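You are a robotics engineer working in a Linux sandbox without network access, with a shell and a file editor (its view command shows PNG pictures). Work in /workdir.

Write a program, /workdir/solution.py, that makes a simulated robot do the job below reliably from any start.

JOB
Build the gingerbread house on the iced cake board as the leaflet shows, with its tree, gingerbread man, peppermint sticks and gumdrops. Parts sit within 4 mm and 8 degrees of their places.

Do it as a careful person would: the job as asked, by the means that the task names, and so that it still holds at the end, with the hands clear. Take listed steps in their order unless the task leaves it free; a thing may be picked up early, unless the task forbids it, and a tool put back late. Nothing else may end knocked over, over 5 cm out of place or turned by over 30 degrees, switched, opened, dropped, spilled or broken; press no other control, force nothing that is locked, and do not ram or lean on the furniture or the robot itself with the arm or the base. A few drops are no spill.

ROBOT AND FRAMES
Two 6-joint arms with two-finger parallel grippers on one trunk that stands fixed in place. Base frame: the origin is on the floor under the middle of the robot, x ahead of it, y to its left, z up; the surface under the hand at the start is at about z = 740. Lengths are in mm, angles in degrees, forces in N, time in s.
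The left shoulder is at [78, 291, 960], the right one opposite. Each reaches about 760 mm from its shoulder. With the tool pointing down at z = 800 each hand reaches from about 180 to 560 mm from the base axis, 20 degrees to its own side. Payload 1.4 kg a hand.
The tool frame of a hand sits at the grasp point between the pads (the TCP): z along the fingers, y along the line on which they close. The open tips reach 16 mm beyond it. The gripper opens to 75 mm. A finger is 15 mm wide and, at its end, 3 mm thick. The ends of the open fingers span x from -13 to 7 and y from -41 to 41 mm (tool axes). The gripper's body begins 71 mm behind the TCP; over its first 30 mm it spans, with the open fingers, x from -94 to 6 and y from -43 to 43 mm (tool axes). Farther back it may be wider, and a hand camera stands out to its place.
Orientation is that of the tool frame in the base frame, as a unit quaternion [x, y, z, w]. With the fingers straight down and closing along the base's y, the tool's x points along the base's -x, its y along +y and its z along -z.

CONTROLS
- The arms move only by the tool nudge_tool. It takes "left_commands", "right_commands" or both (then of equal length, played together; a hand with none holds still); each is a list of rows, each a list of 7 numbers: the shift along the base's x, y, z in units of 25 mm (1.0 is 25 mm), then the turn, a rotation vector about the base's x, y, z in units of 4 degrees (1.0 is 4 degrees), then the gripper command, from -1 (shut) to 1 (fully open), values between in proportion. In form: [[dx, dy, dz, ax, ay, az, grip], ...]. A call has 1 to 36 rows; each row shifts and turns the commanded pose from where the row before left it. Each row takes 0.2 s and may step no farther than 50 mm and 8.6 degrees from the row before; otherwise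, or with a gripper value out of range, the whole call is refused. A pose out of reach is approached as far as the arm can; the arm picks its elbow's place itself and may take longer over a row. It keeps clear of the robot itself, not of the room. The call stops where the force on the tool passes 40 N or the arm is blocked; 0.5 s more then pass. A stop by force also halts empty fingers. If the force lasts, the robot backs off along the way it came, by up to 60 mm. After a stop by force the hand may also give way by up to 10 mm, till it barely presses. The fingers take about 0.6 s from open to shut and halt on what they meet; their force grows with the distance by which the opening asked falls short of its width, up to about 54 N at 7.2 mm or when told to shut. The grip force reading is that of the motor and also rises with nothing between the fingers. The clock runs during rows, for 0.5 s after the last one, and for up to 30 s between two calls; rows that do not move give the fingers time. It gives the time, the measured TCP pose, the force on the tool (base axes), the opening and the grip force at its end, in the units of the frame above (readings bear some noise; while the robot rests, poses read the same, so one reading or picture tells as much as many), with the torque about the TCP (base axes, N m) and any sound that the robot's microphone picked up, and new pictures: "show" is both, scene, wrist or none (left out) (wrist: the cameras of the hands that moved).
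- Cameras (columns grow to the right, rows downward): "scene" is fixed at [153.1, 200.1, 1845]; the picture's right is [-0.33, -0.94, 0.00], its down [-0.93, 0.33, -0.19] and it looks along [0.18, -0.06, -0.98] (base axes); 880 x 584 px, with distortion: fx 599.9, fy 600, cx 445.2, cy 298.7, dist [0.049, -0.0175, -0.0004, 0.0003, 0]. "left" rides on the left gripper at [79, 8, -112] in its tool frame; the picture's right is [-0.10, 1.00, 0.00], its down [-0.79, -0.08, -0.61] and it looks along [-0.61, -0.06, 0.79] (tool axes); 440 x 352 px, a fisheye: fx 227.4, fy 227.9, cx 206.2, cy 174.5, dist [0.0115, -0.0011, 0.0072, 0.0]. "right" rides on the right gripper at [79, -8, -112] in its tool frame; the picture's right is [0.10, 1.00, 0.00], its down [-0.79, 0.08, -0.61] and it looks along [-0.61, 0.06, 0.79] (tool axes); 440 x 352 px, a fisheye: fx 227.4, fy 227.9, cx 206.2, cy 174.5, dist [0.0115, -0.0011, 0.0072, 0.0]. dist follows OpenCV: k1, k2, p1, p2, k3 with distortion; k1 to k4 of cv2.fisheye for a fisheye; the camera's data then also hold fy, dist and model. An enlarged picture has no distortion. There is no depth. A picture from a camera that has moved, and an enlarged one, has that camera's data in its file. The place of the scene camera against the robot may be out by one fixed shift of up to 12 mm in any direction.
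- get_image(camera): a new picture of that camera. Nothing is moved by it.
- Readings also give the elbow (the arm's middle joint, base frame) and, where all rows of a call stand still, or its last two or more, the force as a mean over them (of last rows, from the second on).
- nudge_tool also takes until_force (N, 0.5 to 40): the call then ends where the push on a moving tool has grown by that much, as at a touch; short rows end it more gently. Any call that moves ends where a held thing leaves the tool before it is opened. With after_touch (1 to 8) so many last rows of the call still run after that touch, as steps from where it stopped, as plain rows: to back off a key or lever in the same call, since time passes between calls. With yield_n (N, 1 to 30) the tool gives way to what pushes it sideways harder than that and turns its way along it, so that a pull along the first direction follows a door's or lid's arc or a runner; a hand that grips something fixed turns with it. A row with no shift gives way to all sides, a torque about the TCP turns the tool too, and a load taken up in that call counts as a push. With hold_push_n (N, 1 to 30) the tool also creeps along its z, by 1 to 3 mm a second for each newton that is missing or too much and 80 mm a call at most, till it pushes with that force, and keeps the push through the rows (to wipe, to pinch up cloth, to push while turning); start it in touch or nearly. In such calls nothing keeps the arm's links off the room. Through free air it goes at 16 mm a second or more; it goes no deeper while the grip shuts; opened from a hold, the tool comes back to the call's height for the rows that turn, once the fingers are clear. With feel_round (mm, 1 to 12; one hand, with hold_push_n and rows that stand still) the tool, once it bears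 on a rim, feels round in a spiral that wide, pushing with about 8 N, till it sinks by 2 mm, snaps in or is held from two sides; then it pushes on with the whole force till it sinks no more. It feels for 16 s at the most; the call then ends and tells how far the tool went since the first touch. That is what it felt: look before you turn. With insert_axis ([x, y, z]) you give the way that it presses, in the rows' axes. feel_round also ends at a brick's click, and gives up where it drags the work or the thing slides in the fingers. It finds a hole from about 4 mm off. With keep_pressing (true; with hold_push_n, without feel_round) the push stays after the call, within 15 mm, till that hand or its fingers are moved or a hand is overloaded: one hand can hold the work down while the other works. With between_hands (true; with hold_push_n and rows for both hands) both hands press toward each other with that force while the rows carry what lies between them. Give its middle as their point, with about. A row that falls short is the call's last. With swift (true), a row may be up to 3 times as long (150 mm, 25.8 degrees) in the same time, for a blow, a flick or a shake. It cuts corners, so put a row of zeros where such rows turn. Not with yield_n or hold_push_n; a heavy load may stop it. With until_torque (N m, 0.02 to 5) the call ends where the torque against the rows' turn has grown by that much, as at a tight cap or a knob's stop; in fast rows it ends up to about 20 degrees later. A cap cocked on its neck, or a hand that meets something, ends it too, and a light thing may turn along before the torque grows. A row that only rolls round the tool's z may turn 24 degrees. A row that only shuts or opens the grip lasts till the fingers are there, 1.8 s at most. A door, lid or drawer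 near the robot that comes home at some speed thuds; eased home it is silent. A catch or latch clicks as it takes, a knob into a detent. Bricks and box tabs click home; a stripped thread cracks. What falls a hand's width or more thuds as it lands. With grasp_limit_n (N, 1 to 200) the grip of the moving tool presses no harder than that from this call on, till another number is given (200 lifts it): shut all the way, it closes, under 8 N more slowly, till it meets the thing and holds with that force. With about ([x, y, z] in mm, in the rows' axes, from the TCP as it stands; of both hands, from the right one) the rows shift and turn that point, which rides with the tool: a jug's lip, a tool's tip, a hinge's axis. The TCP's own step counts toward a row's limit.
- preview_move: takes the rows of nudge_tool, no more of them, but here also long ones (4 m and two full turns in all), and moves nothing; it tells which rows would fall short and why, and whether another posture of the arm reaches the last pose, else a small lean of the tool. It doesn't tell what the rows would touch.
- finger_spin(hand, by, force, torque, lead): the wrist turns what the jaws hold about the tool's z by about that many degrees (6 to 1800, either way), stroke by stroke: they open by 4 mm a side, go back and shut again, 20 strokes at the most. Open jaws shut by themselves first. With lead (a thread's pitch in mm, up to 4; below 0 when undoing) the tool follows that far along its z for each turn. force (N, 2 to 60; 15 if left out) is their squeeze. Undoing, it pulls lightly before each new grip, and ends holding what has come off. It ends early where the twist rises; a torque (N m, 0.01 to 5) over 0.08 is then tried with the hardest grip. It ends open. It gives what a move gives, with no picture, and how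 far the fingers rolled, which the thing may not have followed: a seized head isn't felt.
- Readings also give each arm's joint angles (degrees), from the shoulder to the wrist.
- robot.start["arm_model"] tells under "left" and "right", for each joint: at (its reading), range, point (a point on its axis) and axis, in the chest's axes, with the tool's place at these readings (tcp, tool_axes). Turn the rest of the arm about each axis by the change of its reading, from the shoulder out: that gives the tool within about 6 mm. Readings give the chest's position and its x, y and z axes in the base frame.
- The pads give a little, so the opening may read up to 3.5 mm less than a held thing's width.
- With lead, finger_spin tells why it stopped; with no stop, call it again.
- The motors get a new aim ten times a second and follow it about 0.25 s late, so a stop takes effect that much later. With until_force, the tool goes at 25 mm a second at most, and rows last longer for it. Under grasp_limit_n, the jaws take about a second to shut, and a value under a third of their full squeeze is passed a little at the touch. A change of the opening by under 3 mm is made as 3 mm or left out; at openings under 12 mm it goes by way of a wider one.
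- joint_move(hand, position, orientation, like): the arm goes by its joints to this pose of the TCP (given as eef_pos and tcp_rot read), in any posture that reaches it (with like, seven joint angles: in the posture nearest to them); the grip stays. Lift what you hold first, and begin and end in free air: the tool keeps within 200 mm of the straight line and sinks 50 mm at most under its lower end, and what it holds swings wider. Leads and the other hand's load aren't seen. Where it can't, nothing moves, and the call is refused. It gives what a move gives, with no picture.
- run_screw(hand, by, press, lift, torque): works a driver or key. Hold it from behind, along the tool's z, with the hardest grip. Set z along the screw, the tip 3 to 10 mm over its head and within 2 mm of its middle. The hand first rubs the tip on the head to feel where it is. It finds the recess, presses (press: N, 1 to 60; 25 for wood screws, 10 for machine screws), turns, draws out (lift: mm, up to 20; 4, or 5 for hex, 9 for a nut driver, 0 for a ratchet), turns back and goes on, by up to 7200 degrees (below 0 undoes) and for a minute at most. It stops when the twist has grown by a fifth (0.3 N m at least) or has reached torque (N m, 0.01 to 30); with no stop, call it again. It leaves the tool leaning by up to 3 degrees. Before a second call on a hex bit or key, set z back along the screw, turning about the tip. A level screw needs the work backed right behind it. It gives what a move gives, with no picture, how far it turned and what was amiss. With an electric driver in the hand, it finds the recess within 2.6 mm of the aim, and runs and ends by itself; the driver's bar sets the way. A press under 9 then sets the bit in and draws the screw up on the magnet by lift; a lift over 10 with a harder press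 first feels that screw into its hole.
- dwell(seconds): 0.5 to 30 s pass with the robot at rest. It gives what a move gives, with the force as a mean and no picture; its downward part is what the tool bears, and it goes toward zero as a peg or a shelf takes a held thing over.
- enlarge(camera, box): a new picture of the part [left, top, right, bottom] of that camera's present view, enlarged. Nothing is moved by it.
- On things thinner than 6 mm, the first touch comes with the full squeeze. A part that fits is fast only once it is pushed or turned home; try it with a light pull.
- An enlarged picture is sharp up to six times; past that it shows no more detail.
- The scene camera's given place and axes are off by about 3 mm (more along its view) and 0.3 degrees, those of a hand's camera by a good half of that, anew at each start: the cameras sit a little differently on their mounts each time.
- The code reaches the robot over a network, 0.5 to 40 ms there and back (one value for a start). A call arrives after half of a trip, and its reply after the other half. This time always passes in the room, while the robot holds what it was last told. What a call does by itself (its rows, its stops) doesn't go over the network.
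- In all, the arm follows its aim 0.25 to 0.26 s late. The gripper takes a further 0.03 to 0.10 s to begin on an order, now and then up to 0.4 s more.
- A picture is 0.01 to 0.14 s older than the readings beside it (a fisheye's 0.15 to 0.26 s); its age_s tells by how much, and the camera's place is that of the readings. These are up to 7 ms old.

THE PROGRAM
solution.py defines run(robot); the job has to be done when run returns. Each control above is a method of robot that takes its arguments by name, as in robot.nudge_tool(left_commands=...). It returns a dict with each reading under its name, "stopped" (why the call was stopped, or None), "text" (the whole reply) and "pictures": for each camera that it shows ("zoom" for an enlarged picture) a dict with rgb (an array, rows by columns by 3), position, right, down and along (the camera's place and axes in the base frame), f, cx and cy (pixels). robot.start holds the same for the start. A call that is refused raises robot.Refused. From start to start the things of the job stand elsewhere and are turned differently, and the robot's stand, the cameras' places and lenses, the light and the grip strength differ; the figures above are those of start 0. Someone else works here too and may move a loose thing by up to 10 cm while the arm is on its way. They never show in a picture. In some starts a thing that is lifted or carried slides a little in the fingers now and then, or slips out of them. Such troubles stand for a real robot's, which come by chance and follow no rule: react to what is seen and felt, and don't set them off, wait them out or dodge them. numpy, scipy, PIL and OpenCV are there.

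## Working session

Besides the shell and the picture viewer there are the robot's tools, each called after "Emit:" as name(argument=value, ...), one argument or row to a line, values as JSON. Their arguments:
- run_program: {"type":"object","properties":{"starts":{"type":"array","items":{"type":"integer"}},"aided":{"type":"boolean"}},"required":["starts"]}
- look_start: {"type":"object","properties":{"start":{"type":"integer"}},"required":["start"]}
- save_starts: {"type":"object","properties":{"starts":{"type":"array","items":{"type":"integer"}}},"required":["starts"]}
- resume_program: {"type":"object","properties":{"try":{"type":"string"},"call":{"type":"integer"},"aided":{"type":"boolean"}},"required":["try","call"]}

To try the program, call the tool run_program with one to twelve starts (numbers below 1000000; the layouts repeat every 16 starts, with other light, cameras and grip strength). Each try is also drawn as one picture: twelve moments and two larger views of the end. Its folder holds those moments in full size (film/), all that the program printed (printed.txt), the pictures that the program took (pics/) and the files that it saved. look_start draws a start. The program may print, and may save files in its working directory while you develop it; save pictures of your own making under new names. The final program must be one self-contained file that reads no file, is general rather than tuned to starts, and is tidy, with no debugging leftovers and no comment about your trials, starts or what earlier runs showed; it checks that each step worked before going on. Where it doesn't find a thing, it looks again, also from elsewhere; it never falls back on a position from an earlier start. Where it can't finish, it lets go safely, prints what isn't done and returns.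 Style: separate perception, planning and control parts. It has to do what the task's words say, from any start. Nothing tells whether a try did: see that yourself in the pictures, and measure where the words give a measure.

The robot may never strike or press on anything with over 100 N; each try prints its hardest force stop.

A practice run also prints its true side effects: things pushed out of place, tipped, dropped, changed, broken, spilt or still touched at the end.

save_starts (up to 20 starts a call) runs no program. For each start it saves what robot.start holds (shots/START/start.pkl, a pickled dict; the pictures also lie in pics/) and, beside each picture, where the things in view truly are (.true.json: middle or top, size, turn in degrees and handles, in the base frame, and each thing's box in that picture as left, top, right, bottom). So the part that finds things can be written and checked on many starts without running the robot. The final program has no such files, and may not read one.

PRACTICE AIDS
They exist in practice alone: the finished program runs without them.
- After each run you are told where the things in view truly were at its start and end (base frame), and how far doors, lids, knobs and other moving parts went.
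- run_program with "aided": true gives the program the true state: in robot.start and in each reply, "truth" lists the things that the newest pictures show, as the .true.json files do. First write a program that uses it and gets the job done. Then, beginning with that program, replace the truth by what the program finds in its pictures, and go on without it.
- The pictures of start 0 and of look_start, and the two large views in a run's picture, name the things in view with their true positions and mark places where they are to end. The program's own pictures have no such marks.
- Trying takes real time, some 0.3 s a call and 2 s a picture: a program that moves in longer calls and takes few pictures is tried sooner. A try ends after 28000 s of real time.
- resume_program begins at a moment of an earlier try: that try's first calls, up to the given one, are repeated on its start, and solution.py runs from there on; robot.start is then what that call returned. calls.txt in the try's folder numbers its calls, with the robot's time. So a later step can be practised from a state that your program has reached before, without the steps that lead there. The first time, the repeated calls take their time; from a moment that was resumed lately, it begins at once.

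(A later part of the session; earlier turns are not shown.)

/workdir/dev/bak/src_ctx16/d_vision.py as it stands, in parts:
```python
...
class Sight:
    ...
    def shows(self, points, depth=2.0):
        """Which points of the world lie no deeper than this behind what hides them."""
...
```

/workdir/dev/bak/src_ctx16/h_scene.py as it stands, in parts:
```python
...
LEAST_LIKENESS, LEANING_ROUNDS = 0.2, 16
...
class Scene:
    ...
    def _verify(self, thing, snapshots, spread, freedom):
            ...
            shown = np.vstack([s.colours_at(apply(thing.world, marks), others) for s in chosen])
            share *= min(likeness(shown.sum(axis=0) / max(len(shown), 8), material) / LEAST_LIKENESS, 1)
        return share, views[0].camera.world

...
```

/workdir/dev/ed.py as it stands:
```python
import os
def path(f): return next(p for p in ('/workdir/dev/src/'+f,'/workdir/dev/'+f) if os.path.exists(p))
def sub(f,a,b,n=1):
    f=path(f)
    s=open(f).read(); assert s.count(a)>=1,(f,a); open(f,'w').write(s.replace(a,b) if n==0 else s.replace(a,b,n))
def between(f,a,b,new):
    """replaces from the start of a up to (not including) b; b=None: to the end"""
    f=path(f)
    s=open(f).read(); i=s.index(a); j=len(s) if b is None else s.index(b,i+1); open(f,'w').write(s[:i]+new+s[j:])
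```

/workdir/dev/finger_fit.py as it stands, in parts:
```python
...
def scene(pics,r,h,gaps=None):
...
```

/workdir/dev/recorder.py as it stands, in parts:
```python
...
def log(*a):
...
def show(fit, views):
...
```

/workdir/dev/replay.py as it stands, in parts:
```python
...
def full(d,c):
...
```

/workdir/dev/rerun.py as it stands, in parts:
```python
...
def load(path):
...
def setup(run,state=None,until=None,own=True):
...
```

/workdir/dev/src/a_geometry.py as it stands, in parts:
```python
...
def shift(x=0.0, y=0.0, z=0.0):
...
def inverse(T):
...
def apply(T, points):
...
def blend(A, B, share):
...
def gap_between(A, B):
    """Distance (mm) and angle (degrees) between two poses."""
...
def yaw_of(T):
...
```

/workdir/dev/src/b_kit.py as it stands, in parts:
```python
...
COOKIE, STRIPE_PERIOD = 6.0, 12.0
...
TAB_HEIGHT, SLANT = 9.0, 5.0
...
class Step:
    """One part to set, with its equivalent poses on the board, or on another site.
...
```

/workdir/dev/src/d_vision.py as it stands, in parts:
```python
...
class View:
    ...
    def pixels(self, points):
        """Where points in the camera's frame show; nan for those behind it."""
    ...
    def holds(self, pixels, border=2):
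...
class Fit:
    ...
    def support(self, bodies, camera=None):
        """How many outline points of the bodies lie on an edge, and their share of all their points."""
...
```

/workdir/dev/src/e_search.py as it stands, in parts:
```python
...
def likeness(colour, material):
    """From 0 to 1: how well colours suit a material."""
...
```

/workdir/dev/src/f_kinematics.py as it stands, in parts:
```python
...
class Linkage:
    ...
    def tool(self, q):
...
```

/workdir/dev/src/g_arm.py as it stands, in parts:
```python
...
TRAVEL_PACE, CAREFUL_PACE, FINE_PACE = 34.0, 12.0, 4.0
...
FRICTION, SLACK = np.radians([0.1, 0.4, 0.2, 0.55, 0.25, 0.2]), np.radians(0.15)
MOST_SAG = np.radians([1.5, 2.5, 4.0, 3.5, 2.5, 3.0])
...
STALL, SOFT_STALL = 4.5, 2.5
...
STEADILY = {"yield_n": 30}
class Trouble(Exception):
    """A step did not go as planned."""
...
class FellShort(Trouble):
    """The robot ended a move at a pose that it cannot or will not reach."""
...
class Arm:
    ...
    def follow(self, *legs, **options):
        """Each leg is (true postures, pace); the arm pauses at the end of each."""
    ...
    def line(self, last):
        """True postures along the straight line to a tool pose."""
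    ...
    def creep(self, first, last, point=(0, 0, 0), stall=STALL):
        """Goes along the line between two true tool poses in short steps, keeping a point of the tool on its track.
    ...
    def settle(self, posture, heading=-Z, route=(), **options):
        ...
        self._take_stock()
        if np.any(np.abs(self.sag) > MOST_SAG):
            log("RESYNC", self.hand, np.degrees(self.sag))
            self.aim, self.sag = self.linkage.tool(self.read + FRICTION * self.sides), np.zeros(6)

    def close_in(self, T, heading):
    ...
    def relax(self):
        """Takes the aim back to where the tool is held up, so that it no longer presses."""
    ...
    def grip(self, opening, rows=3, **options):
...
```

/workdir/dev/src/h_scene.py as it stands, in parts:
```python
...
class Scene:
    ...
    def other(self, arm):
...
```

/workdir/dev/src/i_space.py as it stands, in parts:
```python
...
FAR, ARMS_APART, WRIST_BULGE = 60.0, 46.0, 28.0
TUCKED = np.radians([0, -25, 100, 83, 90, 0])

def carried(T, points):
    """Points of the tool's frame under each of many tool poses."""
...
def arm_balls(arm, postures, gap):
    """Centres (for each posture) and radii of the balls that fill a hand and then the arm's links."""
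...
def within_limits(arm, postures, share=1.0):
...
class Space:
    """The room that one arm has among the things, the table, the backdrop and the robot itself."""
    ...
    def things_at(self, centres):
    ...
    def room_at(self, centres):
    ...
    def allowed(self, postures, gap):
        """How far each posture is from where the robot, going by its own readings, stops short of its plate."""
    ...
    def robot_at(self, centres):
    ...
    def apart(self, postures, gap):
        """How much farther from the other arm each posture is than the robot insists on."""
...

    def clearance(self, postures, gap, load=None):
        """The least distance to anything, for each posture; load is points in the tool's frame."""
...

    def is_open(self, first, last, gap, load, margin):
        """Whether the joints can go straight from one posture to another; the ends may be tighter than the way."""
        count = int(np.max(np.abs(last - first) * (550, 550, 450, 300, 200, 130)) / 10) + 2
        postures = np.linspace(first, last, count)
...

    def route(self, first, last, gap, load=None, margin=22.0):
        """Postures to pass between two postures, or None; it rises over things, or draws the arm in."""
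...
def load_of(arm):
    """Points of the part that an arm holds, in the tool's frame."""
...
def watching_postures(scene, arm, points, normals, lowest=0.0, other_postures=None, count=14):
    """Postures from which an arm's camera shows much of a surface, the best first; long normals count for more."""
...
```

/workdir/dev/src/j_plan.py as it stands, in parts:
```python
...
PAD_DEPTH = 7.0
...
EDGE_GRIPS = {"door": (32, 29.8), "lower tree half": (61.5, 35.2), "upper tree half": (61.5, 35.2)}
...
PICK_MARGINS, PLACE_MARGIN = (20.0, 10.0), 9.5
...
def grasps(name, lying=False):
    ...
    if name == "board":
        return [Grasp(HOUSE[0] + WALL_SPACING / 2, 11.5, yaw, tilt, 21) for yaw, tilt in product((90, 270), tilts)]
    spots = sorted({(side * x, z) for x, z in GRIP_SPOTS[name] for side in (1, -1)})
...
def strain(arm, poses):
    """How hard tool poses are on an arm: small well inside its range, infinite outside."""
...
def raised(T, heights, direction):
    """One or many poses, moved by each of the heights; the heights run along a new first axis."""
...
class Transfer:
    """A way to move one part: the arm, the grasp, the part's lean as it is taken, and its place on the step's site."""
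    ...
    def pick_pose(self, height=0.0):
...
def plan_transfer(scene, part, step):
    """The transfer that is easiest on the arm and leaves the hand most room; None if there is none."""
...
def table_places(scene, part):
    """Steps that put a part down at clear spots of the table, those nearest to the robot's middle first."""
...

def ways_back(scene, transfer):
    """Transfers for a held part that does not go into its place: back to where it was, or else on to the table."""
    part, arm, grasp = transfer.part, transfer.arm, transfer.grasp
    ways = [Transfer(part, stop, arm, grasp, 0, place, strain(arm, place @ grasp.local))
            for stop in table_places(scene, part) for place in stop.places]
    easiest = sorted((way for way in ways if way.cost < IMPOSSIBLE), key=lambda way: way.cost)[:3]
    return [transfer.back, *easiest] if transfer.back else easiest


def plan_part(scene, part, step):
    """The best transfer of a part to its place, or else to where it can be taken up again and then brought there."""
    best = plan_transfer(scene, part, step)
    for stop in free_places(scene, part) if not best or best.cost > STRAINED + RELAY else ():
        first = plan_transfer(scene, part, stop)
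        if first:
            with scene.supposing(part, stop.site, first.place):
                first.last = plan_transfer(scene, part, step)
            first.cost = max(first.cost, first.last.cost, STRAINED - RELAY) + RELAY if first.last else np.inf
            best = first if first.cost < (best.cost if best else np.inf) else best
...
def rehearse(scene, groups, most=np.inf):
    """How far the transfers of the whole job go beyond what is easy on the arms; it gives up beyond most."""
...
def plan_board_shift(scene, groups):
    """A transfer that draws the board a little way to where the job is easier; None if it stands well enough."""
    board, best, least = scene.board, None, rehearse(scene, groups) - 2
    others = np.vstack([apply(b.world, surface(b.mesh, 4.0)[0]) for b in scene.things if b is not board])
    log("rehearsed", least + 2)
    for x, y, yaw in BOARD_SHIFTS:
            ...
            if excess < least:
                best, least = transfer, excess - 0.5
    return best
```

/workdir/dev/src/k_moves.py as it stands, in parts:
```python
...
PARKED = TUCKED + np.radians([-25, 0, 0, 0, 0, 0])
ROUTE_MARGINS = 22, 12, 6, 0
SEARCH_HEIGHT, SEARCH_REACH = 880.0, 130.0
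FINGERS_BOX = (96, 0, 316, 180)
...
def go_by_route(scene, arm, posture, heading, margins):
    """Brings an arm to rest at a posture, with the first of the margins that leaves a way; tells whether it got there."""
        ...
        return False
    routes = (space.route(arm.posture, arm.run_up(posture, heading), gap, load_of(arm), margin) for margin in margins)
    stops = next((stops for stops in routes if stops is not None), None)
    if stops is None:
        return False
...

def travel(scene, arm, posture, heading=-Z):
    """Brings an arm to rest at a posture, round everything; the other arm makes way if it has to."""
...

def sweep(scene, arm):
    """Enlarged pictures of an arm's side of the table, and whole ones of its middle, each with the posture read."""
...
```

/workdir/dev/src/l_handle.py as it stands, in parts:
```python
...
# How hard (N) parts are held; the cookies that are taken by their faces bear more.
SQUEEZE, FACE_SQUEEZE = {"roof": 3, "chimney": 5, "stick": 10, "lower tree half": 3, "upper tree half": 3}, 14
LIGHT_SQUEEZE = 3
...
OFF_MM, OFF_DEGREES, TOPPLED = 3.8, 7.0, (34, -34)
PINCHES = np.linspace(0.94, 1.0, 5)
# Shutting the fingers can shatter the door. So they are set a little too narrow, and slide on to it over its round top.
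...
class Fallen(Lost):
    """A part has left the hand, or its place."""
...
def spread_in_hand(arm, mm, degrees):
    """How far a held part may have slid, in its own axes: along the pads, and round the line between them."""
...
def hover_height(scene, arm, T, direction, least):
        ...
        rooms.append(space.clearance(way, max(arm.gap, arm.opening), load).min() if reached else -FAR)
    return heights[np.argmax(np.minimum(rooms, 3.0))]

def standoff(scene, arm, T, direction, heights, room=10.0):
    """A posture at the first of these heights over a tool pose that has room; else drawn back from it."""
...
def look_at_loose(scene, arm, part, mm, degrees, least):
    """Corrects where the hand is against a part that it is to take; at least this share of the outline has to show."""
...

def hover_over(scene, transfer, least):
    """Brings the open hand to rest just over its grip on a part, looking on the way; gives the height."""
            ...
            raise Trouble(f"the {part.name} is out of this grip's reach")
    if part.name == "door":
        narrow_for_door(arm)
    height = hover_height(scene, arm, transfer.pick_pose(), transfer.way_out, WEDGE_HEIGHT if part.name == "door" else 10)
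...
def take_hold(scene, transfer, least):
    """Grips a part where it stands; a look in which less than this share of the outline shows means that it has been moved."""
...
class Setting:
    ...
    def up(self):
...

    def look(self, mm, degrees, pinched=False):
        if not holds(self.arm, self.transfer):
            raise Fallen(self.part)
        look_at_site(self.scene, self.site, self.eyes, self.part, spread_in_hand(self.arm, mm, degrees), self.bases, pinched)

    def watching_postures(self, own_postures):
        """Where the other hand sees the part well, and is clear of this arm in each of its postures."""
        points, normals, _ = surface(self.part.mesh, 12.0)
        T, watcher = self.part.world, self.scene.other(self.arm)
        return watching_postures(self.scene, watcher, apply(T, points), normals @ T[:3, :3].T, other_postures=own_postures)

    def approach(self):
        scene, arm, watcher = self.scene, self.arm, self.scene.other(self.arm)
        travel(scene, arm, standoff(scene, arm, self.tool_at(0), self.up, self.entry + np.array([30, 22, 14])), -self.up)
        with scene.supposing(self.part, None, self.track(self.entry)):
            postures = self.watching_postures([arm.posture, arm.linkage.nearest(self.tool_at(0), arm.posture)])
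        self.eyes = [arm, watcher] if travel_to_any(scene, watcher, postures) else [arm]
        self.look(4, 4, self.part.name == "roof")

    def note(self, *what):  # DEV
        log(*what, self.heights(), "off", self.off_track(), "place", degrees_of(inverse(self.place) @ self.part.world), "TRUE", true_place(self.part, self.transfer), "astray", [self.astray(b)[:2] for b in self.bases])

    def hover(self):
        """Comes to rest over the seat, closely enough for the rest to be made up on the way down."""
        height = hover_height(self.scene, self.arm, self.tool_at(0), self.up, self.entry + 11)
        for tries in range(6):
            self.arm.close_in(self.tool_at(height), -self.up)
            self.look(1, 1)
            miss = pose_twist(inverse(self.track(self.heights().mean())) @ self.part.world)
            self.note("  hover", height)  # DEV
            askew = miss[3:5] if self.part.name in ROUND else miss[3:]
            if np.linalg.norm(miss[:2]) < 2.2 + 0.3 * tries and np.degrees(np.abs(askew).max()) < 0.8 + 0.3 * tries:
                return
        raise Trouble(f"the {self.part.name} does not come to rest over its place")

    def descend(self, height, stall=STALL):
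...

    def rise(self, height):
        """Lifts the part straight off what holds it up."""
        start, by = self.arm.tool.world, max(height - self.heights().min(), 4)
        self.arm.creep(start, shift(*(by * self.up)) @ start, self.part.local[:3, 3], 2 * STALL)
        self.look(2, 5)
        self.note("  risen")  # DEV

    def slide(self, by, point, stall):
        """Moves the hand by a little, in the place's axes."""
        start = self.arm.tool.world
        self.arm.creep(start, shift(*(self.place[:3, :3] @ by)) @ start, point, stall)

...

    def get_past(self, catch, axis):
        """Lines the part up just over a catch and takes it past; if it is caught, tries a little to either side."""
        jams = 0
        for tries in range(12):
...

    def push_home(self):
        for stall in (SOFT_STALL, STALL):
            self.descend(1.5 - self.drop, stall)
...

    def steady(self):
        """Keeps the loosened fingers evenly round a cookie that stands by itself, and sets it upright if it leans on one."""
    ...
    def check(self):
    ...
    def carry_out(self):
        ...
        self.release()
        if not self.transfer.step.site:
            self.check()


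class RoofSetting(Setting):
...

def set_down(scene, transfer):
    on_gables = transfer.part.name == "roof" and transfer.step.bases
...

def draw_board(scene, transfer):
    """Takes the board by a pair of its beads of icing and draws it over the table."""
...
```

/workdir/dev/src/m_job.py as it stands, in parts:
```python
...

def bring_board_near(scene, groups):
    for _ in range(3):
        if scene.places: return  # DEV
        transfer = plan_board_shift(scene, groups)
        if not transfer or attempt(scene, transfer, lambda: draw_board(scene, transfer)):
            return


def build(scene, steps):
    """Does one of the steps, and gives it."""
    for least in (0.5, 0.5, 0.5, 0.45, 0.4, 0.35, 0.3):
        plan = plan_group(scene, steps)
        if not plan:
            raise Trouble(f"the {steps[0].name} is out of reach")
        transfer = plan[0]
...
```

```bash
cd /workdir/dev; cat > /tmp/e.py <<'E'
from ed import *
# A. routes
between('i_space.py','    def clearance(self, postures, gap, load=None):','    def route(self','''    def clearances(self, postures, gap, load):
        """For each posture, the least distances to the things, to the room and to the robot itself."""
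        postures = np.reshape(postures, (-1, 6))
        if not np.all(np.isfinite(postures)):
            return np.full((len(postures), 3), -FAR)
        centres, radii = arm_balls(self.arm, postures, gap)
        hand, upper_arm = slice(0, -19), slice(-19, -11)
        large = radii > 7
        trunk = np.concatenate([centres[:, upper_arm], np.tile(self.arm.linkage.base - 55 * Z, (len(centres), 1, 1))], 1)
        own = np.linalg.norm(centres[:, hand][:, large[hand], None] - trunk[:, None], axis=-1).min(axis=-1) - 42
        found = [self.things_at(centres) - radii, np.c_[self.room_at(centres) - radii, 2 * self.allowed(postures, gap)],
                 np.c_[self.apart(postures, gap), own - radii[hand][large[hand]]]]
        if load is not None:
            points = carried(self.arm.linkage.tool(postures), load)
            found = map(np.hstack, zip(found, (self.things_at(points), self.room_at(points), self.robot_at(points[:, ::8]) - 12)))
        return np.minimum(np.transpose([distances.min(axis=1) for distances in found]), FAR)

    def clearance(self, postures, gap, load=None):
        """The least distance to anything, for each posture; load is points in the tool's frame."""
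        return self.clearances(postures, gap, load).min(axis=1)

    def is_open(self, first, last, gap, load, margin, slope):
        """Whether the joints can go straight from one posture to another; from a tight end the way has to widen by the slope."""
        count = int(np.max(np.abs(last - first) * (550, 550, 450, 300, 200, 130)) / 10) + 2
        postures = np.linspace(first, last, count)
        tips = self.arm.linkage.tool(postures)[:, :3, 3]
        found, slopes = self.clearances(postures, gap, load), (slope, GENTLE_SLOPE, GENTLE_SLOPE)
        ends = [found[i] - 2 + np.outer(np.linalg.norm(tips - tips[i], axis=1), slopes) for i in (0, -1)]
        return bool(np.all(found >= np.minimum(margin, np.minimum(*ends))))

''')
sub('i_space.py','def route(self, first, last, gap, load=None, margin=22.0):','def route(self, first, last, gap, load, margin, slope):')
sub('i_space.py','gap, load, margin)\n\n        ways','gap, load, margin, slope)\n\n        ways')
sub('i_space.py','TUCKED = ','GENTLE_SLOPE, STEEP_SLOPE = 0.25, 0.6\nTUCKED = ')
sub('k_moves.py','ROUTE_MARGINS = 22, 12, 6, 0\n','''# How far a route is to stay off everything, and how steeply it is to leave the things near its ends; the safest first.
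ROUTE_MARGINS = (26, STEEP_SLOPE), *((margin, GENTLE_SLOPE) for margin in (22, 12, 6, 0))
''')
sub('k_moves.py','load_of(arm), margin) for margin in margins)\n    stops = next((stops for stops in routes if stops is not None), None)\n',
 'load_of(arm), *margin) for margin in margins)\n    routes = ((log("  no route", arm.hand, m) if r is None else r) for r, m in zip(routes, margins))  # DEV\n    stops = next((stops for stops in routes if stops is not None), None)\n')
between('k_moves.py','def travel(scene','def sweep(','''def make_way(scene, arm):
    """Parks an empty arm, if there is a way for it."""
    if not arm.held and np.abs(arm.posture - PARKED).max() > 0.2:
        go_by_route(scene, arm, PARKED, -Z, ROUTE_MARGINS)


def travel(scene, arm, posture, heading=-Z):
    """Brings an arm to rest at a posture, round everything; the other arm makes way if it has to."""
    if not go_by_route(scene, arm, posture, heading, ROUTE_MARGINS[:2]):
        make_way(scene, scene.other(arm))
        if not go_by_route(scene, arm, posture, heading, ROUTE_MARGINS):
            raise Trouble(f"there is no way for the {arm.hand} arm")


def travel_to_any(scene, arm, postures):
    """Goes to the first of the postures to which there is an easy way; tells whether there was one."""
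    return any(np.abs(posture - arm.posture).max() < 1e-6 or go_by_route(scene, arm, posture, -Z, ROUTE_MARGINS[:2])
               for posture in postures)


''')
# B. + I.
between('l_handle.py','def hover_over(','    if part.name == "door":\n        narrow','''def in_view_at(transfer, heights):
    """Those of the heights over its grip from which the hand's camera sees a part; else a lower one."""
    arm, middle = transfer.arm, (transfer.part.world @ transfer.part.middle)[:3, 3]
    rows = [arm.lens.pixels(apply(inverse(transfer.pick_pose(h) @ arm.camera.local), middle[None]))[0, 1] for h in heights]
    return [h for h, row in zip(heights, rows) if row > LEAST_ROW] or [min(heights[-1], 55)]


def hover_over(scene, transfer, least):
    """Brings the open hand to rest just over its grip on a part, looking on the way; gives the height."""
    arm, part = transfer.arm, transfer.part
    make_way(scene, scene.other(arm))
    arm.opening = transfer.grasp.width + transfer.margin
    for heights, mm, degrees in (((100, 85, 70), 12, 8), ((45, 35), 5, 3)):
        posture = standoff(scene, arm, transfer.pick_pose(), transfer.way_out, in_view_at(transfer, heights))
        travel(scene, arm, posture, -transfer.way_out)
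        look_at_loose(scene, arm, part, mm, degrees, least)
        if not within_limits(arm, arm.linkage.posture(transfer.pick_pose()), 0.2):
            raise Trouble(f"the {part.name} is out of this grip's reach")
''')
sub('l_handle.py','PINCHES = ','LEAST_ROW = 30\nPINCHES = ')
sub('l_handle.py','''        if not self.transfer.step.site:
            self.check()
''','''        if not self.transfer.step.site:
            self.check()
        make_way(self.scene, self.scene.other(self.arm))
''')
# C. board
sub('j_plan.py','WALL_SPACING / 2, 11.5,','WALL_SPACING / 2, 9.5,')
between('l_handle.py','def draw_board(',None,'''def draw_board(scene, transfer, goal):
    """Draws the board over the table by a pair of its beads of icing; the fingers may slip off them on the way."""
    arm, board = transfer.arm, scene.board
    with suppress(Stopped):
        arm.follow((arm.line(shift(z=-4) @ goal @ inverse(board.world) @ arm.tool.world), FINE_PACE), **STEADILY)
    log("  dragged", arm.gap, arm.squeeze)
    board.local = blend(board.local, goal, 0.6)
    arm.relax()
    arm.grip(transfer.grasp.width + transfer.margin)
    draw_out(arm, Z, 14, 60)
    look_at_loose(scene, arm, board, 12, 8, 0.5)
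    log("  drawn", board.local[:2, 3], yaw_of(board.local), "goal", goal[:2, 3], yaw_of(goal))
''')
between('m_job.py','def bring_board_near(','def build(scene','''def bring_board_near(scene, groups):
    """Draws the board to where the job is easier, in several goes if need be."""
    goal = None
    for _ in range(5):
        if scene.places: return  # DEV
        transfer = plan_board_shift(scene, groups) if goal is None else plan_rest_of_shift(scene, goal)
        if not transfer:
            return
        if attempt(scene, transfer, lambda: take_hold(scene, transfer, 0.5)):
            goal = scene.board.world @ transfer.place if goal is None else goal
            attempt(scene, transfer, lambda: draw_board(scene, transfer, goal))


''')
sub('j_plan.py','rehearse(scene, groups) - 2\n','rehearse(scene, groups) - 5\n')
sub('j_plan.py','least + 2)','least + 5)')
sub('j_plan.py','''transfer, excess - 0.5
    return best
''','''transfer, excess - 2
    return best


def plan_rest_of_shift(scene, goal):
    """A transfer that draws the board on to a goal; None if it is nearly there, or if someone has taken it far away."""
    mm, degrees = gap_between(scene.board.world, goal)
    if (mm > 10 or degrees > 6) and mm < 50:
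        return plan_transfer(scene, scene.board, Step("board", inverse(scene.board.world) @ goal))
    return None
''')
# D. roof
between('l_handle.py','    def look(self, mm, degrees, pinched=False):','    def watching_postures(self','''    def look(self, mm, degrees, pinched=False):
        """Finds how the part is in the hand and over the site; gives the share of it that shows."""
        if not holds(self.arm, self.transfer):
            raise Fallen(self.part)
        fit = look_at_site(self.scene, self.site, self.eyes, self.part, spread_in_hand(self.arm, mm, degrees), self.bases, pinched)
        return fit.support([self.part])[1]

''')
between('l_handle.py','    def rise(self, height):','    def slide(self','''    def rise(self, height):
        """Lifts the part straight off what holds it up."""
        for _ in range(3):
            start, by = self.arm.tool.world, max(height - self.heights().min(), 4)
            self.arm.creep(start, shift(*(by * self.up)) @ start, self.part.local[:3, 3], 2 * STALL)
            self.look(2, 5)
            self.note("  risen")  # DEV
            if self.heights().min() > height - 3:
                return

''')
between('l_handle.py','''    def get_past(self, catch, axis):
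        for tries in range(12):
            self.choose_slant()''','def set_down(','''    def look(self, mm, degrees, pinched=False):
        """A roof that meets something may twist any way round its knob."""
        if super().look(mm, degrees, pinched) < 0.6:
            look_at_site(self.scene, self.site, self.eyes, self.part, (2, 2, 2, 10, 10, 10), self.bases)

    def sink(self, catch):
        if self.descend(TAB_HEIGHT - 1, SOFT_STALL) or self.heights().min() < TAB_HEIGHT - 1:
            self.descend(0, SOFT_STALL)
            if self.heights().max() < TAB_HEIGHT - 3.2:
                return True
            self.jams[np.argmax(self.heights())] += 1
        else:
            self.jams[self.low] += 1
        log("  JAM", self.jams, self.low, self.heights())
        return False

    def get_past(self, catch, axis):
        for tries in range(12):
            self.choose_slant()
            self.hover()
            self.descend(catch + 4.5)
            if self.lined_up(axis, tries) and self.sink(catch):
                return
            self.rise(TAB_HEIGHT + 5)
        raise Trouble("a roof does not go over the gables' tabs")

    def push_home(self):
        """Presses the roof down; if it has drawn the gables aside on its way, it takes them back."""
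        self.slide(-(self.heights().mean() + 2) * Z, self.part.local[:3, 3], SOFT_STALL)
        self.look(1, 1.5)
        self.note("  pressed")  # DEV
        self.centre(self.part.local[:3, 3])


''')
# F. door
between('l_handle.py','    def push_home(self):\n        for stall','    def steady(self)','''    def centre(self, point):
        """Takes a point of the tool back over the place's middle line, if it has strayed."""
        for _ in range(2):
            aside = apply(inverse(self.place) @ self.arm.tool.world, point)[1]
            if abs(aside) < 1.3:
                return
            self.slide(-aside * Y, point, SOFT_STALL)
            self.look(1, 3)
            self.note("  centred", aside)  # DEV

    def push_home(self):
        """A cookie that is held by its edges turns between the fingers; it leans as much as they are off its middle line."""
        for stall in (SOFT_STALL, STALL):
            self.descend(1.5 - self.drop, stall)
            if self.heights().max() < self.drop:
                break
        if self.heights().max() > self.drop + 2.5:
            raise Trouble(f"the {self.part.name} does not go all the way down")
        if self.part.name in EDGE_GRIPS and self.transfer.grasp.width != COOKIE:
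            self.centre(PAD_DEPTH * Z)

''')
# E. put back
between('j_plan.py','def ways_back(','def plan_part(','''def ways_back(scene, transfer):
    """Transfers for a held part that does not go into its place: back to where it was, or else on to the table."""
    part, arm, grasp = transfer.part, transfer.arm, transfer.grasp
    space = Space(scene, arm, other_postures=[])

    def tool_for(way):
        return way.step.site.world @ way.place @ inverse(part.local)

    def has_room(way):
        postures = arm.linkage.posture(raised(tool_for(way), (3, 25), Z))
        return within_limits(arm, postures, 0.3).all() and space.clearance(postures, grasp.width + PLACE_MARGIN).min() > -2

    ways = [Transfer(part, stop, arm, grasp, 0, place) for stop in table_places(scene, part) for place in stop.places]
    ways.sort(key=lambda way: strain(arm, tool_for(way)))
    return list(filter(has_room, [transfer.back, *ways] if transfer.back else ways))[:4]


''')
sub('l_handle.py','''    return heights[np.argmax(np.minimum(rooms, 3.0))]''','''    log("  room", max(rooms))
    if -FAR < max(rooms) < -4:
        raise Trouble(f"there is no room for the {arm.hand} arm")
    return heights[np.argmax(np.minimum(rooms, 3.0))]''')
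sub('g_arm.py','''        if np.any(np.abs(self.sag) > MOST_SAG):
            log("RESYNC", self.hand, np.degrees(self.sag))
            self.aim, self.sag = self.linkage.tool(self.read + FRICTION * self.sides), np.zeros(6)
''','''        excess = np.max(np.abs(self.sag) / MOST_SAG)
        if excess > 1:
            log("RESYNC", self.hand, np.degrees(self.sag))
            self.aim, self.sag = self.linkage.tool(self.read + FRICTION * self.sides), np.zeros(6)
        if excess > 2:
            raise FellShort(f"the {self.hand} arm is held up")
''')
# G.
sub('h_scene.py','''            share *= min(likeness(shown.sum(axis=0) / max(len(shown), 8), material) / LEAST_LIKENESS, 1)
''','''            capped = (thing.name == "chimney") * (0.6 if thing in self.fallen else 0.8)
            share *= np.clip(likeness(shown.sum(axis=0) / max(len(shown), 8), material) / LEAST_LIKENESS, capped, 1)
''')
# H.
sub('l_handle.py','"upper tree half": 3}, 14','"upper tree half": 3}, 10')
E
./py /tmp/e.py; ./py lint.py; grep -n "def likeness" -A8 src/*.py; grep -n "found" src/*.py *.py | grep "\.found" | head; grep -n "def pixels" -A16 src/d_vision.py; grep -h RESYNC ../runs/04[5-8]*/log.txt | cut -c1-100
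```

```text
undefined []
unused []
long lines 
src/e_search.py:65:def likeness(colour, material):
src/e_search.py-66-    """From 0 to 1: how well colours suit a material."""
src/e_search.py-67-    own, colour = CHROMA[material, :2], colour[..., :2]
src/e_search.py-68-    along, across = colour @ own / (own @ own), colour @ (own[1], -own[0]) / (own @ own)
src/e_search.py-69-    width = 0.3 * np.clip(along, 0.5, 1.5)
src/e_search.py-70-    return np.clip(2 * along - 0.5, 0, 1) * np.clip(2.2 - 0.8 * along, 0, 1) * np.exp(-0.5 * (across / width) ** 2)
src/e_search.py-71-
src/e_search.py-72-
src/e_search.py-73-def centre_stick(stick, snapshots):
state.py:20:    space.clearance(q,gap,load); return [np.round(f.min(axis=1),0) for f in space.found]
74:    def pixels(self, points):
75-        """Where points in the camera's frame show; nan for those behind it."""
76-        xy = points[..., :2] / np.where(points[..., 2:] > 1e-3, points[..., 2:], np.nan)
77-        r = np.maximum(np.linalg.norm(xy, axis=-1, keepdims=True), 1e-9)
78-        if self.model == "fisheye":
79-            angle = np.arctan(r)
80-            xy = xy / r * angle * np.polyval([*self.dist[::-1], 1], angle ** 2)
81-        return xy * self.f + self.centre
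82-
83-    def holds(self, pixels, border=2):
84-        inside = np.all((pixels > border) & (pixels < self.size - 1 - border), axis=-1)
85-        if self.model == "fisheye":
86-            inside &= np.linalg.norm(pixels - self.centre, axis=-1) < FISHEYE_RADIUS
87-        return inside
88-
89-    def sample(self, pixels, image=None):
90-        grid = np.nan_to_num(pixels, nan=-9.0).astype(np.float32)
[74 141s] RESYNC right [-2.9 -1.2 1.9 -0.3 -2.8 -4.2]
[291 540s] RESYNC left [1.7 -0.7 0.0 0.9 1.3 0.5]
[652 875s] RESYNC left [0.2 -0.0 -0.0 1.8 -3.4 -1.1]
[656 906s] RESYNC left [2.3 2.4 -3.7 1.0 3.7 2.6]
[700 1020s] RESYNC right [0.1 -2.3 4.3 -2.5 -0.7 -0.6]
[74 149s] RESYNC right [-2.2 -0.4 1.1 -0.1 -2.5 -3.7]
[695 1069s] RESYNC left [2.0 -0.5 0.5 0.5 1.3 0.5]
[449 720s] RESYNC left [0.3 -1.7 4.3 -2.6 -0.0 0.3]
[1055 1345s] RESYNC right [0.1 -2.5 4.9 -2.9 -0.6 -0.8]
[695 908s] RESYNC right [-2.0 -0.3 0.6 -0.3 -1.0 -2.2]
[849 1083s] RESYNC left [1.7 -0.8 0.9 -0.3 0.2 0.8]
[706 932s] RESYNC left [-0.2 -4.5 -1.2 7.4 0.4 0.1]
[709 934s] RESYNC left [0.3 -4.3 -0.7 12.9 0.6 1.5]
[712 937s] RESYNC left [0.4 -4.9 0.2 14.2 2.8 0.1]
[1557 1884s] RESYNC right [-0.1 -2.8 3.0 -1.0 -0.8 -0.8]
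[280 420s] RESYNC left [-0.1 -2.0 4.1 -3.4 0.0 -0.2]
[611 750s] RESYNC left [0.5 -2.1 4.5 -3.0 0.8 1.0]
```

```bash
cd /workdir/dev; ./py build.py; grep -n "STATE\|PLAN\|TROUBLE\|INTERR\|RESYNC" ../runs/048_start64/log.txt | sed -n '14,30p' | cut -c1-170;  grep -n "STATE\|PLAN\|TROUBLE" ../runs/048_start78/log.txt | tail -14 | cut -c1-150; grep -n "STATE\|PLAN\|TROUBLE" ../runs/048_start72/log.txt | tail -14 | cut -c1-150
```

```text
2818 lines
372:[458 603s] PLAN roof right 0.30 0 20.00 [-0.0 -0.0 -1.0 0.0 0.0 23.0] 
424:[519 686s] STATE 519 cpu 200.15
425:[519 686s] PLAN roof right 2.70 0 20.00 [0.2 0.7 -0.7 -1.3 -4.8 20.9] 
476:[577 750s] STATE 577 cpu 212.53
477:[577 750s] PLAN lower tree half left 0.20 0 20.00 [-0.1 0.0 -1.0 11.6 -0.0 70.0] 
495:[597 791s] INTERRUPTED left None (left hand out of reach, approached as far as the arm can: row 20 (row 20: the arm would meet the other arm; short by 7.0 mm and 1.0 
496:[598 792s] INTERRUPTED left None (left hand out of reach, approached as far as the arm can: row 1 (row 1: the arm would meet the other arm; short by 8.0 mm and 2.0 de
497:[598 792s] TROUBLE Trouble there is no way for the left arm
524:[631 830s] PLAN lower tree half left 0.30 0 20.00 [-0.2 0.0 -1.0 12.2 -0.0 69.9] 
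543:[652 875s] RESYNC left [0.2 -0.0 -0.0 1.8 -3.4 -1.1]
546:[655 881s] TROUBLE Lost lost sight of the board
547:[656 906s] RESYNC left [2.3 2.4 -3.7 1.0 3.7 2.6]
583:[700 1020s] RESYNC right [0.1 -2.3 4.3 -2.5 -0.7 -0.6]
595:[720 1144s] STATE 720 cpu 407.78
597:[721 1150s] STATE 721 cpu 412.58
599:[722 1158s] STATE 722 cpu 419.19
601:[723 1189s] STATE 723 cpu 476.57
926:[1091 1338s] STATE 1091 cpu 309.03
927:[1091 1338s] PLAN green gumdrop right 1.90 0 20.00 [0.0 0.0 -1.0 -0.0 0.0 20.5] 
971:[1145 1402s] STATE 1145 cpu 318.35
972:[1145 1402s] PLAN red gumdrop right 2.00 0 20.00 [0.0 0.0 -1.0 -0.0 -0.0 20.5] 
1018:[1199 1484s] STATE 1199 cpu 344.21
1019:[1199 1484s] PLAN stick right 1.60 0 20.00 [0.2 -0.6 -0.8 -1.2 4.3 53.4] 
1022:[1202 1504s] TROUBLE Lost lost sight of the stick holder
1024:[1207 1513s] PLAN stick right 1.30 0 20.00 [0.1 -0.6 -0.8 -1.0 3.9 53.7] 
1027:[1209 1530s] TROUBLE Lost lost sight of the stick holder
1029:[1214 1539s] PLAN stick right 1.70 0 20.00 [-0.0 -0.6 -0.8 0.0 4.5 53.4] 
1032:[1216 1556s] TROUBLE Lost lost sight of the stick holder
1034:[1221 1565s] PLAN stick right 1.80 0 20.00 [-0.0 -0.7 -0.7 0.0 4.9 52.9] 
1081:[1278 1646s] STATE 1278 cpu 403.57
1082:[1278 1646s] PLAN stick right 1.30 0 20.00 [-0.2 -0.2 -0.9 1.7 1.7 54.6] 
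744:[866 1108s] STATE 866 cpu 316.42
745:[866 1108s] PLAN upper tree half left 2.90 0 20.00 [-0.6 0.0 -0.8 22.5 -0.0 46.4] 
833:[966 1208s] STATE 966 cpu 330.69
834:[966 1208s] PLAN yellow gumdrop right 1.90 0 20.00 [0.0 0.0 -1.0 -0.0 -0.0 20.5] 
880:[1022 1276s] STATE 1022 cpu 340.08
881:[1022 1276s] PLAN green gumdrop right 5.80 0 10.00 [0.1 0.6 -0.8 -1.0 -3.9 19.2] 
884:[1025 1291s] TROUBLE Lost lost sight of the green gumdrop
886:[1030 1303s] PLAN green gumdrop right 2.60 0 20.00 [0.0 0.1 -1.0 -0.0 -0.6 20.5] 
933:[1088 1381s] STATE 1088 cpu 360.74
934:[1088 1381s] PLAN red gumdrop right 2.90 0 20.00 [-0.0 0.1 -1.0 0.3 -0.5 20.5] 
980:[1144 1456s] STATE 1144 cpu 375.67
981:[1144 1456s] PLAN stick right 0.30 0 20.00 [0.0 0.0 -1.0 -0.0 0.0 55.0] 
1028:[1201 1540s] STATE 1201 cpu 400.85
1029:[1201 1540s] PLAN stick right 0.50 0 20.00 [0.2 -0.3 -0.9 -1.2 2.1 54.6] 
```

```bash
cd /workdir/dev; cat > /tmp/t1.py <<'E'
from rerun import *
import time
new=load('/workdir/solution.py'); new.log=lambda *a:None
np.set_printoptions(suppress=True,precision=1,linewidth=200)
def test(run,state,until):
    R,m=setup(run,state,until)
    old_hover,old_go=m.hover_over,m.go_by_route
    def hover(scene,transfer,least):
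        arm=transfer.arm; mid=(transfer.part.world@transfer.part.middle)[:3,3]
        print(run,transfer.part.name,[ (h,arm.lens.pixels(m.apply(m.inverse(transfer.pick_pose(h)@arm.camera.local),mid[None]))[0].round().tolist()) for h in (100,85,70,55,45,35,10)], new.in_view_at(transfer,(100,85,70)),new.in_view_at(transfer,(45,35)))
        return old_hover(scene,transfer,least)
    def go(scene,arm,posture,heading,margins):
        sp=new.Space(scene,arm); gap=max(arm.gap,arm.opening); t=time.time(); res=None
        for k,mg in enumerate(new.ROUTE_MARGINS):
            st=sp.route(arm.posture,arm.run_up(posture,heading),gap,m.load_of(arm),*mg)
            if st is not None:
                way=[arm.posture,*st,arm.run_up(posture,heading)]
                q=np.vstack([np.linspace(a,b,12) for a,b in zip(way,way[1:])]); c=sp.clearances(q,gap,m.load_of(arm))
                res=(k,len(st),c[0],c.min(0),c[-1]); break
        print('   ',R.i,arm.hand,'margins',margins,res,round(time.time()-t,1))
        return old_go(scene,arm,posture,heading,margins)
    m.hover_over,m.go_by_route=hover,go
    try: m.run(R)
    except End: pass
test('048_start64',519,660)
test('048_start78',1199,1204)
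test('048_start72',966,1090)
E
./py /tmp/t1.py 2>&1 | cut -c1-260
```

```text
048_start64 roof [(100, [214.0, 32.0]), (85, [213.0, 45.0]), (70, [211.0, 60.0]), (55, [210.0, 76.0]), (45, [209.0, 88.0]), (35, [209.0, 101.0]), (10, [206.0, 134.0])] [100, 85, 70] [45, 35]
    519 right margins (22, 12) (0, 1, array([27.86, 57.  , 49.33]), array([27.86, 57.  , 36.21]), array([60., 57., 60.])) 0.5
    521 right margins (22, 12) (0, 0, array([60., 57., 60.]), array([43.75, 57.  , 60.  ]), array([43.75, 57.  , 60.  ])) 0.0
    538 right margins (22, 12) (0, 1, array([24.2, 57. , 60. ]), array([24.2,  4.3, 60. ]), array([39.49,  4.3 , 60.  ])) 0.8
    539 left margins (22,) (0, 0, array([60., 57., 60.]), array([60.  , 57.  , 38.03]), array([60.  , 57.  , 38.03])) 0.0
048_start64 lower tree half [(100, [205.0, 96.0]), (85, [205.0, 101.0]), (70, [206.0, 108.0]), (55, [206.0, 115.0]), (45, [206.0, 120.0]), (35, [206.0, 125.0]), (10, [206.0, 141.0])] [100, 85, 70] [45, 35]
    577 left margins (22, 12) (0, 0, array([60.  , 57.  , 19.29]), array([60.  , 57.  , 19.29]), array([60., 57., 60.])) 0.1
    580 left margins (22, 12) (0, 0, array([60., 57., 60.]), array([36.72, 57.  , 60.  ]), array([36.72, 57.  , 60.  ])) 0.0
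    596 left margins (22, 12) (0, 1, array([23.11, 57.  , 60.  ]), array([17.78, 57.  , 36.21]), array([17.78, 57.  , 37.53])) 10.2
    597 right margins (22, 12, 6, 0) None 0.6
    597 left margins (22, 12, 6, 0) (0, 0, array([24.86, 57.  , 38.28]), array([17.78, 57.  , 37.53]), array([17.78, 57.  , 37.53])) 0.1
    598 left margins (22, 12) (0, 1, array([24.75, 57.  , 38.08]), array([24.75, 57.  , 37.  ]), array([44.53, 57.  , 60.  ])) 4.1
    599 right margins (22,) (0, 1, array([17.89,  3.03, 60.  ]), array([17.89,  3.03, 38.35]), array([60.  , 57.  , 48.57])) 0.3
048_start64 lower tree half [(100, [204.0, 87.0]), (85, [205.0, 93.0]), (70, [205.0, 100.0]), (55, [205.0, 108.0]), (45, [205.0, 114.0]), (35, [205.0, 120.0]), (10, [206.0, 138.0])] [100, 85, 70] [45, 35]
    631 left margins (22, 12) (0, 0, array([19.  , 57.  , 44.09]), array([19.  , 57.  , 43.81]), array([60.  , 57.  , 43.81])) 0.0
    633 left margins (22, 12) (0, 0, array([60.  , 57.  , 43.58]), array([35.81, 57.  , 43.58]), array([35.81, 57.  , 43.88])) 0.0
    650 left margins (22, 12) None 29.6
    650 right margins (22, 12, 6, 0) (0, 0, array([60.  , 46.33, 34.56]), array([60.  , 46.33, 34.56]), array([60.  , 57.  , 53.62])) 0.0
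    651 left margins (22, 12, 6, 0) (0, 2, array([23.32, 57.  , 60.  ]), array([17.86, 57.  , 60.  ]), array([17.86, 57.  , 60.  ])) 19.4
    652 right margins (22,) (0, 0, array([60.  , 57.  , 52.75]), array([60.  , 38.39, 44.49]), array([60.  , 38.39, 49.82])) 0.0
    655 left margins (22, 12) (0, 1, array([28.25, 57.  , 58.78]), array([28.25, 57.  , 58.78]), array([44.05, 57.  , 60.  ])) 8.6
    656 right margins (22,) (0, 1, array([60.  , 26.38, 42.42]), array([45.28, 26.38, 31.61]), array([60.  , 57.  , 44.44])) 0.1
048_start78 stick [(100, [214.0, 29.0]), (85, [213.0, 40.0]), (70, [213.0, 53.0]), (55, [212.0, 67.0]), (45, [211.0, 77.0]), (35, [210.0, 89.0]), (10, [208.0, 119.0])] [85, 70] [45, 35]
    1199 right margins (22, 12) (1, 1, array([10.77, 57.  , 26.32]), array([10.77,  9.44, 26.32]), array([60.  ,  9.44, 60.  ])) 2.2
048_start72 yellow gumdrop [(100, [205.0, 100.0]), (85, [205.0, 105.0]), (70, [204.0, 111.0]), (55, [204.0, 118.0]), (45, [204.0, 122.0]), (35, [204.0, 128.0]), (10, [204.0, 144.0])] [100, 85, 70] [45, 35]
    966 right margins (22, 12) None 4.2
    966 left margins (22, 12, 6, 0) (0, 1, array([ 6.76, 57.  , 33.61]), array([ 6.76, 57.  , 26.48]), array([60.  , 57.  , 53.56])) 0.1
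    967 right margins (22, 12, 6, 0) (0, 0, array([60., 57., 60.]), array([60., 57., 60.]), array([60., 57., 60.])) 0.0
    969 right margins (22, 12) (0, 0, array([60., 57., 60.]), array([51.55, 57.  , 60.  ]), array([51.55, 57.  , 60.  ])) 0.0
    986 right margins (22, 12) (0, 0, array([32.16, 52.65, 60.  ]), array([32.13, 52.65, 60.  ]), array([34.95, 57.  , 60.  ])) 0.1
    987 left margins (22,) (0, 1, array([60.  , 57.  , 54.54]), array([60.  , 57.  , 24.34]), array([60.  , 57.  , 24.34])) 0.2
048_start72 green gumdrop [(100, [204.0, 103.0]), (85, [204.0, 108.0]), (70, [204.0, 114.0]), (55, [204.0, 120.0]), (45, [204.0, 125.0]), (35, [204.0, 131.0]), (10, [203.0, 147.0])] [100, 85, 70] [45, 35]
    1022 right margins (22, 12) (0, 2, array([24.21, 57.  , 39.05]), array([24.21, -4.73, 33.92]), array([60.  , -4.73, 60.  ])) 0.8
    1028 right margins (22,) (0, 1, array([60.  ,  5.21, 60.  ]), array([60.  ,  5.21, 60.  ]), array([60., 57., 60.])) 0.2
048_start72 green gumdrop [(100, [205.0, 100.0]), (85, [205.0, 105.0]), (70, [204.0, 111.0]), (55, [204.0, 117.0]), (45, [204.0, 122.0]), (35, [204.0, 127.0]), (10, [204.0, 143.0])] [100, 85, 70] [45, 35]
    1030 right margins (22, 12) (0, 1, array([60., 57., 60.]), array([48.67,  0.99, 60.  ]), array([48.67,  0.99, 60.  ])) 0.3
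    1033 right margins (22, 12) (0, 0, array([36.71,  4.12, 60.  ]), array([36.71,  3.03, 60.  ]), array([38.56,  3.03, 60.  ])) 0.0
    1052 right margins (22, 12) (1, 0, array([33.63, 11.77, 60.  ]), array([23.04, 11.77, -0.68]), array([32.37, 57.  , -0.68])) 1.1
    1052 left margins (22, 12, 6, 0) (0, 0, array([60.  , 51.11, 60.  ]), array([60.  , 51.11, 53.56]), array([60.  , 57.  , 53.56])) 0.1
    1053 right margins (22, 12, 6, 0) (0, 1, array([33.63, 11.77, 60.  ]), array([32.37, 11.77, 60.  ]), array([32.37, 57.  , 60.  ])) 0.1
    1054 left margins (22,) (0, 0, array([60.  , 57.  , 54.89]), array([54.09, 57.  , 48.2 ]), array([54.09, 57.  , 48.2 ])) 0.0
048_start72 red gumdrop [(100, [205.0, 101.0]), (85, [204.0, 106.0]), (70, [204.0, 111.0]), (55, [204.0, 118.0]), (45, [204.0, 123.0]), (35, [204.0, 128.0]), (10, [204.0, 144.0])] [100, 85, 70] [45, 35]
    1088 right margins (22, 12) (0, 1, array([17.61, 57.  , 36.11]), array([17.61, 16.86, 36.11]), array([60.  , 16.86, 60.  ])) 0.2
    1090 right margins (22, 12) (0, 1, array([60.  , 21.34, 60.  ]), array([51.76, 21.1 , 60.  ]), array([51.76, 21.1 , 60.  ])) 0.2
```

```bash
cd /workdir/dev; cat > /tmp/e.py <<'E'
from ed import *
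between('i_space.py','        found, slopes = self.clearances(postures','    def route(self','''        ends, slopes = self.clearances([first, last], gap, load) - 2, (slope, GENTLE_SLOPE, GENTLE_SLOPE)
        least = np.min([ends[i] + np.outer(np.linalg.norm(tips - tips[i], axis=1), slopes) for i in (0, -1)], axis=0)
        return all(np.all(self.clearances(postures[k::5], gap, load) >= np.minimum(least[k::5], margin))
                   for k in (2, 4, 1, 3, 0) if k < count)

''')
between('l_handle.py','def in_view_at(','        look_at_loose(scene, arm, part, mm, degrees, least)\n        if not within','''def vantage(scene, transfer, choices):
    """The standoff for the first choice of heights from which the hand's camera sees the part; else that for the last."""
    arm, middle = transfer.arm, (transfer.part.world @ transfer.part.middle)[:3, 3]
    for heights in choices:
        posture = standoff(scene, arm, transfer.pick_pose(), transfer.way_out, heights)
        if arm.lens.pixels(apply(inverse(arm.linkage.tool(posture) @ arm.camera.local), middle))[1] > LEAST_ROW:
            break
    return posture


def hover_over(scene, transfer, least):
    """Brings the open hand to rest just over its grip on a part, looking on the way; gives the height."""
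    arm, part = transfer.arm, transfer.part
    make_way(scene, scene.other(arm))
    arm.opening = transfer.grasp.width + transfer.margin
    for choices, mm, degrees in ((STANDOFFS, 12, 8), (STANDOFFS[-1:], 5, 3)):
        travel(scene, arm, vantage(scene, transfer, choices), -transfer.way_out)
''')
sub('l_handle.py','LEAST_ROW = 30\n','''# The heights from which a hand looks at a part that it comes for, and how far down the picture the part has to show.
STANDOFFS, LEAST_ROW = ((100, 85, 70), (70, 55), (45, 35)), 30
''')
E
./py /tmp/e.py; ./py lint.py; ./py build.py
./py - <<'E'
import re
s=open('/tmp/t1.py').read()
s=re.sub(r"        print\(run,transfer.part.name.*\n","""        row=lambda q:arm.lens.pixels(m.apply(m.inverse(arm.linkage.tool(q)@arm.camera.local),mid)).round()
        print(run,transfer.part.name,[row(new.standoff(scene,arm,transfer.pick_pose(),transfer.way_out,h)) for h in new.STANDOFFS],row(new.vantage(scene,transfer,new.STANDOFFS)))
""",s)
s=s.replace("test('048_start64',519,660)","test('048_start64',577,660)").replace("test('048_start78',1199,1204)","test('048_start78',1199,1222)").replace("966,1090","1022,1030")
open('/tmp/t1.py','w').write(s)
E
./py /tmp/t1.py 2>&1 | cut -c1-200
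```

```text
undefined []
unused []
long lines 
2822 lines
048_start64 lower tree half [array([205.,  96.]), array([206., 108.]), array([206., 120.])] [205.  96.]
    577 left margins (22, 12) (0, 0, array([60.  , 57.  , 19.06]), array([60.  , 57.  , 19.06]), array([60., 57., 60.])) 0.1
    580 left margins (22, 12) (0, 0, array([60., 57., 60.]), array([36.72, 57.  , 60.  ]), array([36.72, 57.  , 60.  ])) 0.0
    596 left margins (22, 12) (0, 1, array([23.11, 57.  , 60.  ]), array([17.78, 57.  , 36.26]), array([17.78, 57.  , 37.51])) 5.6
    597 right margins (22, 12, 6, 0) None 0.2
    597 left margins (22, 12, 6, 0) (0, 0, array([24.86, 57.  , 38.34]), array([17.78, 57.  , 37.51]), array([17.78, 57.  , 37.51])) 0.1
    598 left margins (22, 12) (0, 1, array([24.75, 57.  , 38.14]), array([24.75, 57.  , 37.04]), array([44.53, 57.  , 60.  ])) 1.6
    599 right margins (22,) (0, 1, array([16.72,  3.1 , 60.  ]), array([16.72,  3.1 , 36.56]), array([60.  , 57.  , 48.57])) 0.2
048_start64 lower tree half [array([204.,  87.]), array([205., 100.]), array([205., 114.])] [204.  87.]
    631 left margins (22, 12) (0, 0, array([19.  , 57.  , 44.09]), array([19.  , 57.  , 43.81]), array([60.  , 57.  , 43.81])) 0.1
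    633 left margins (22, 12) (0, 0, array([60.  , 57.  , 43.58]), array([35.81, 57.  , 43.58]), array([35.81, 57.  , 43.88])) 0.1
    650 left margins (22, 12) None 17.1
    650 right margins (22, 12, 6, 0) (0, 0, array([60.  , 46.33, 34.56]), array([60.  , 46.33, 34.56]), array([60.  , 57.  , 53.62])) 0.1
    651 left margins (22, 12, 6, 0) (0, 2, array([23.32, 57.  , 60.  ]), array([17.86, 57.  , 60.  ]), array([17.86, 57.  , 60.  ])) 7.6
    652 right margins (22,) (0, 0, array([60.  , 57.  , 52.75]), array([60.  , 38.39, 44.49]), array([60.  , 38.39, 49.82])) 0.0
    655 left margins (22, 12) (0, 1, array([28.25, 57.  , 58.78]), array([28.25, 57.  , 58.78]), array([44.05, 57.  , 60.  ])) 2.7
    656 right margins (22,) (0, 1, array([60.  , 26.38, 42.42]), array([45.28, 26.38, 31.61]), array([60.  , 57.  , 44.44])) 0.1
048_start78 stick [array([199., -80.]), array([201., -55.]), array([212.,  58.])] [212.  58.]
    1199 right margins (22, 12) (1, 1, array([10.77, 57.  , 26.32]), array([10.77,  9.44, 26.32]), array([60.  ,  9.44, 60.  ])) 0.9
    1205 right margins (22,) (0, 0, array([60.  , 11.67, 60.  ]), array([60.  , 11.67, 60.  ]), array([60., 57., 60.])) 0.0
048_start78 stick [array([208., -65.]), array([208., -42.]), array([211.,  64.])] [211.  64.]
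    1207 right margins (22, 12) (0, 0, array([60., 57., 60.]), array([60.  , 17.12, 60.  ]), array([60.  , 17.12, 60.  ])) 0.0
    1212 right margins (22,) (0, 0, array([60.  , 19.99, 60.  ]), array([60.  , 19.99, 60.  ]), array([60., 57., 60.])) 0.0
048_start78 stick [array([171., -70.]), array([177., -48.]), array([212.,  58.])] [212.  58.]
    1214 right margins (22, 12) (0, 0, array([60., 57., 60.]), array([60.  , 13.56, 60.  ]), array([60.  , 13.56, 60.  ])) 0.0
    1219 right margins (22,) (0, 0, array([60.  , 12.05, 60.  ]), array([60.  , 12.05, 60.  ]), array([60., 57., 60.])) 0.0
048_start78 stick [array([215.,  21.]), array([214.,  47.]), array([212.,  73.])] [214.  47.]
    1221 right margins (22, 12) (0, 0, array([60., 57., 60.]), array([60.  , 13.71, 60.  ]), array([60.  , 13.71, 60.  ])) 0.0
048_start72 green gumdrop [array([204., 114.]), array([204., 120.]), array([204., 131.])] [204. 114.]
    1022 right margins (22, 12) (0, 2, array([24.32, 57.  , 39.37]), array([24.32, -4.73, 33.98]), array([60.  , -4.73, 60.  ])) 0.7
    1028 right margins (22,) (0, 1, array([60.  ,  5.21, 60.  ]), array([60.  ,  5.21, 60.  ]), array([60., 57., 60.])) 0.1
048_start72 green gumdrop [array([204., 111.]), array([204., 117.]), array([204., 127.])] [204. 111.]
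    1030 right margins (22, 12) (0, 1, array([60., 57., 60.]), array([48.67,  0.99, 60.  ]), array([48.67,  0.99, 60.  ])) 0.2
```

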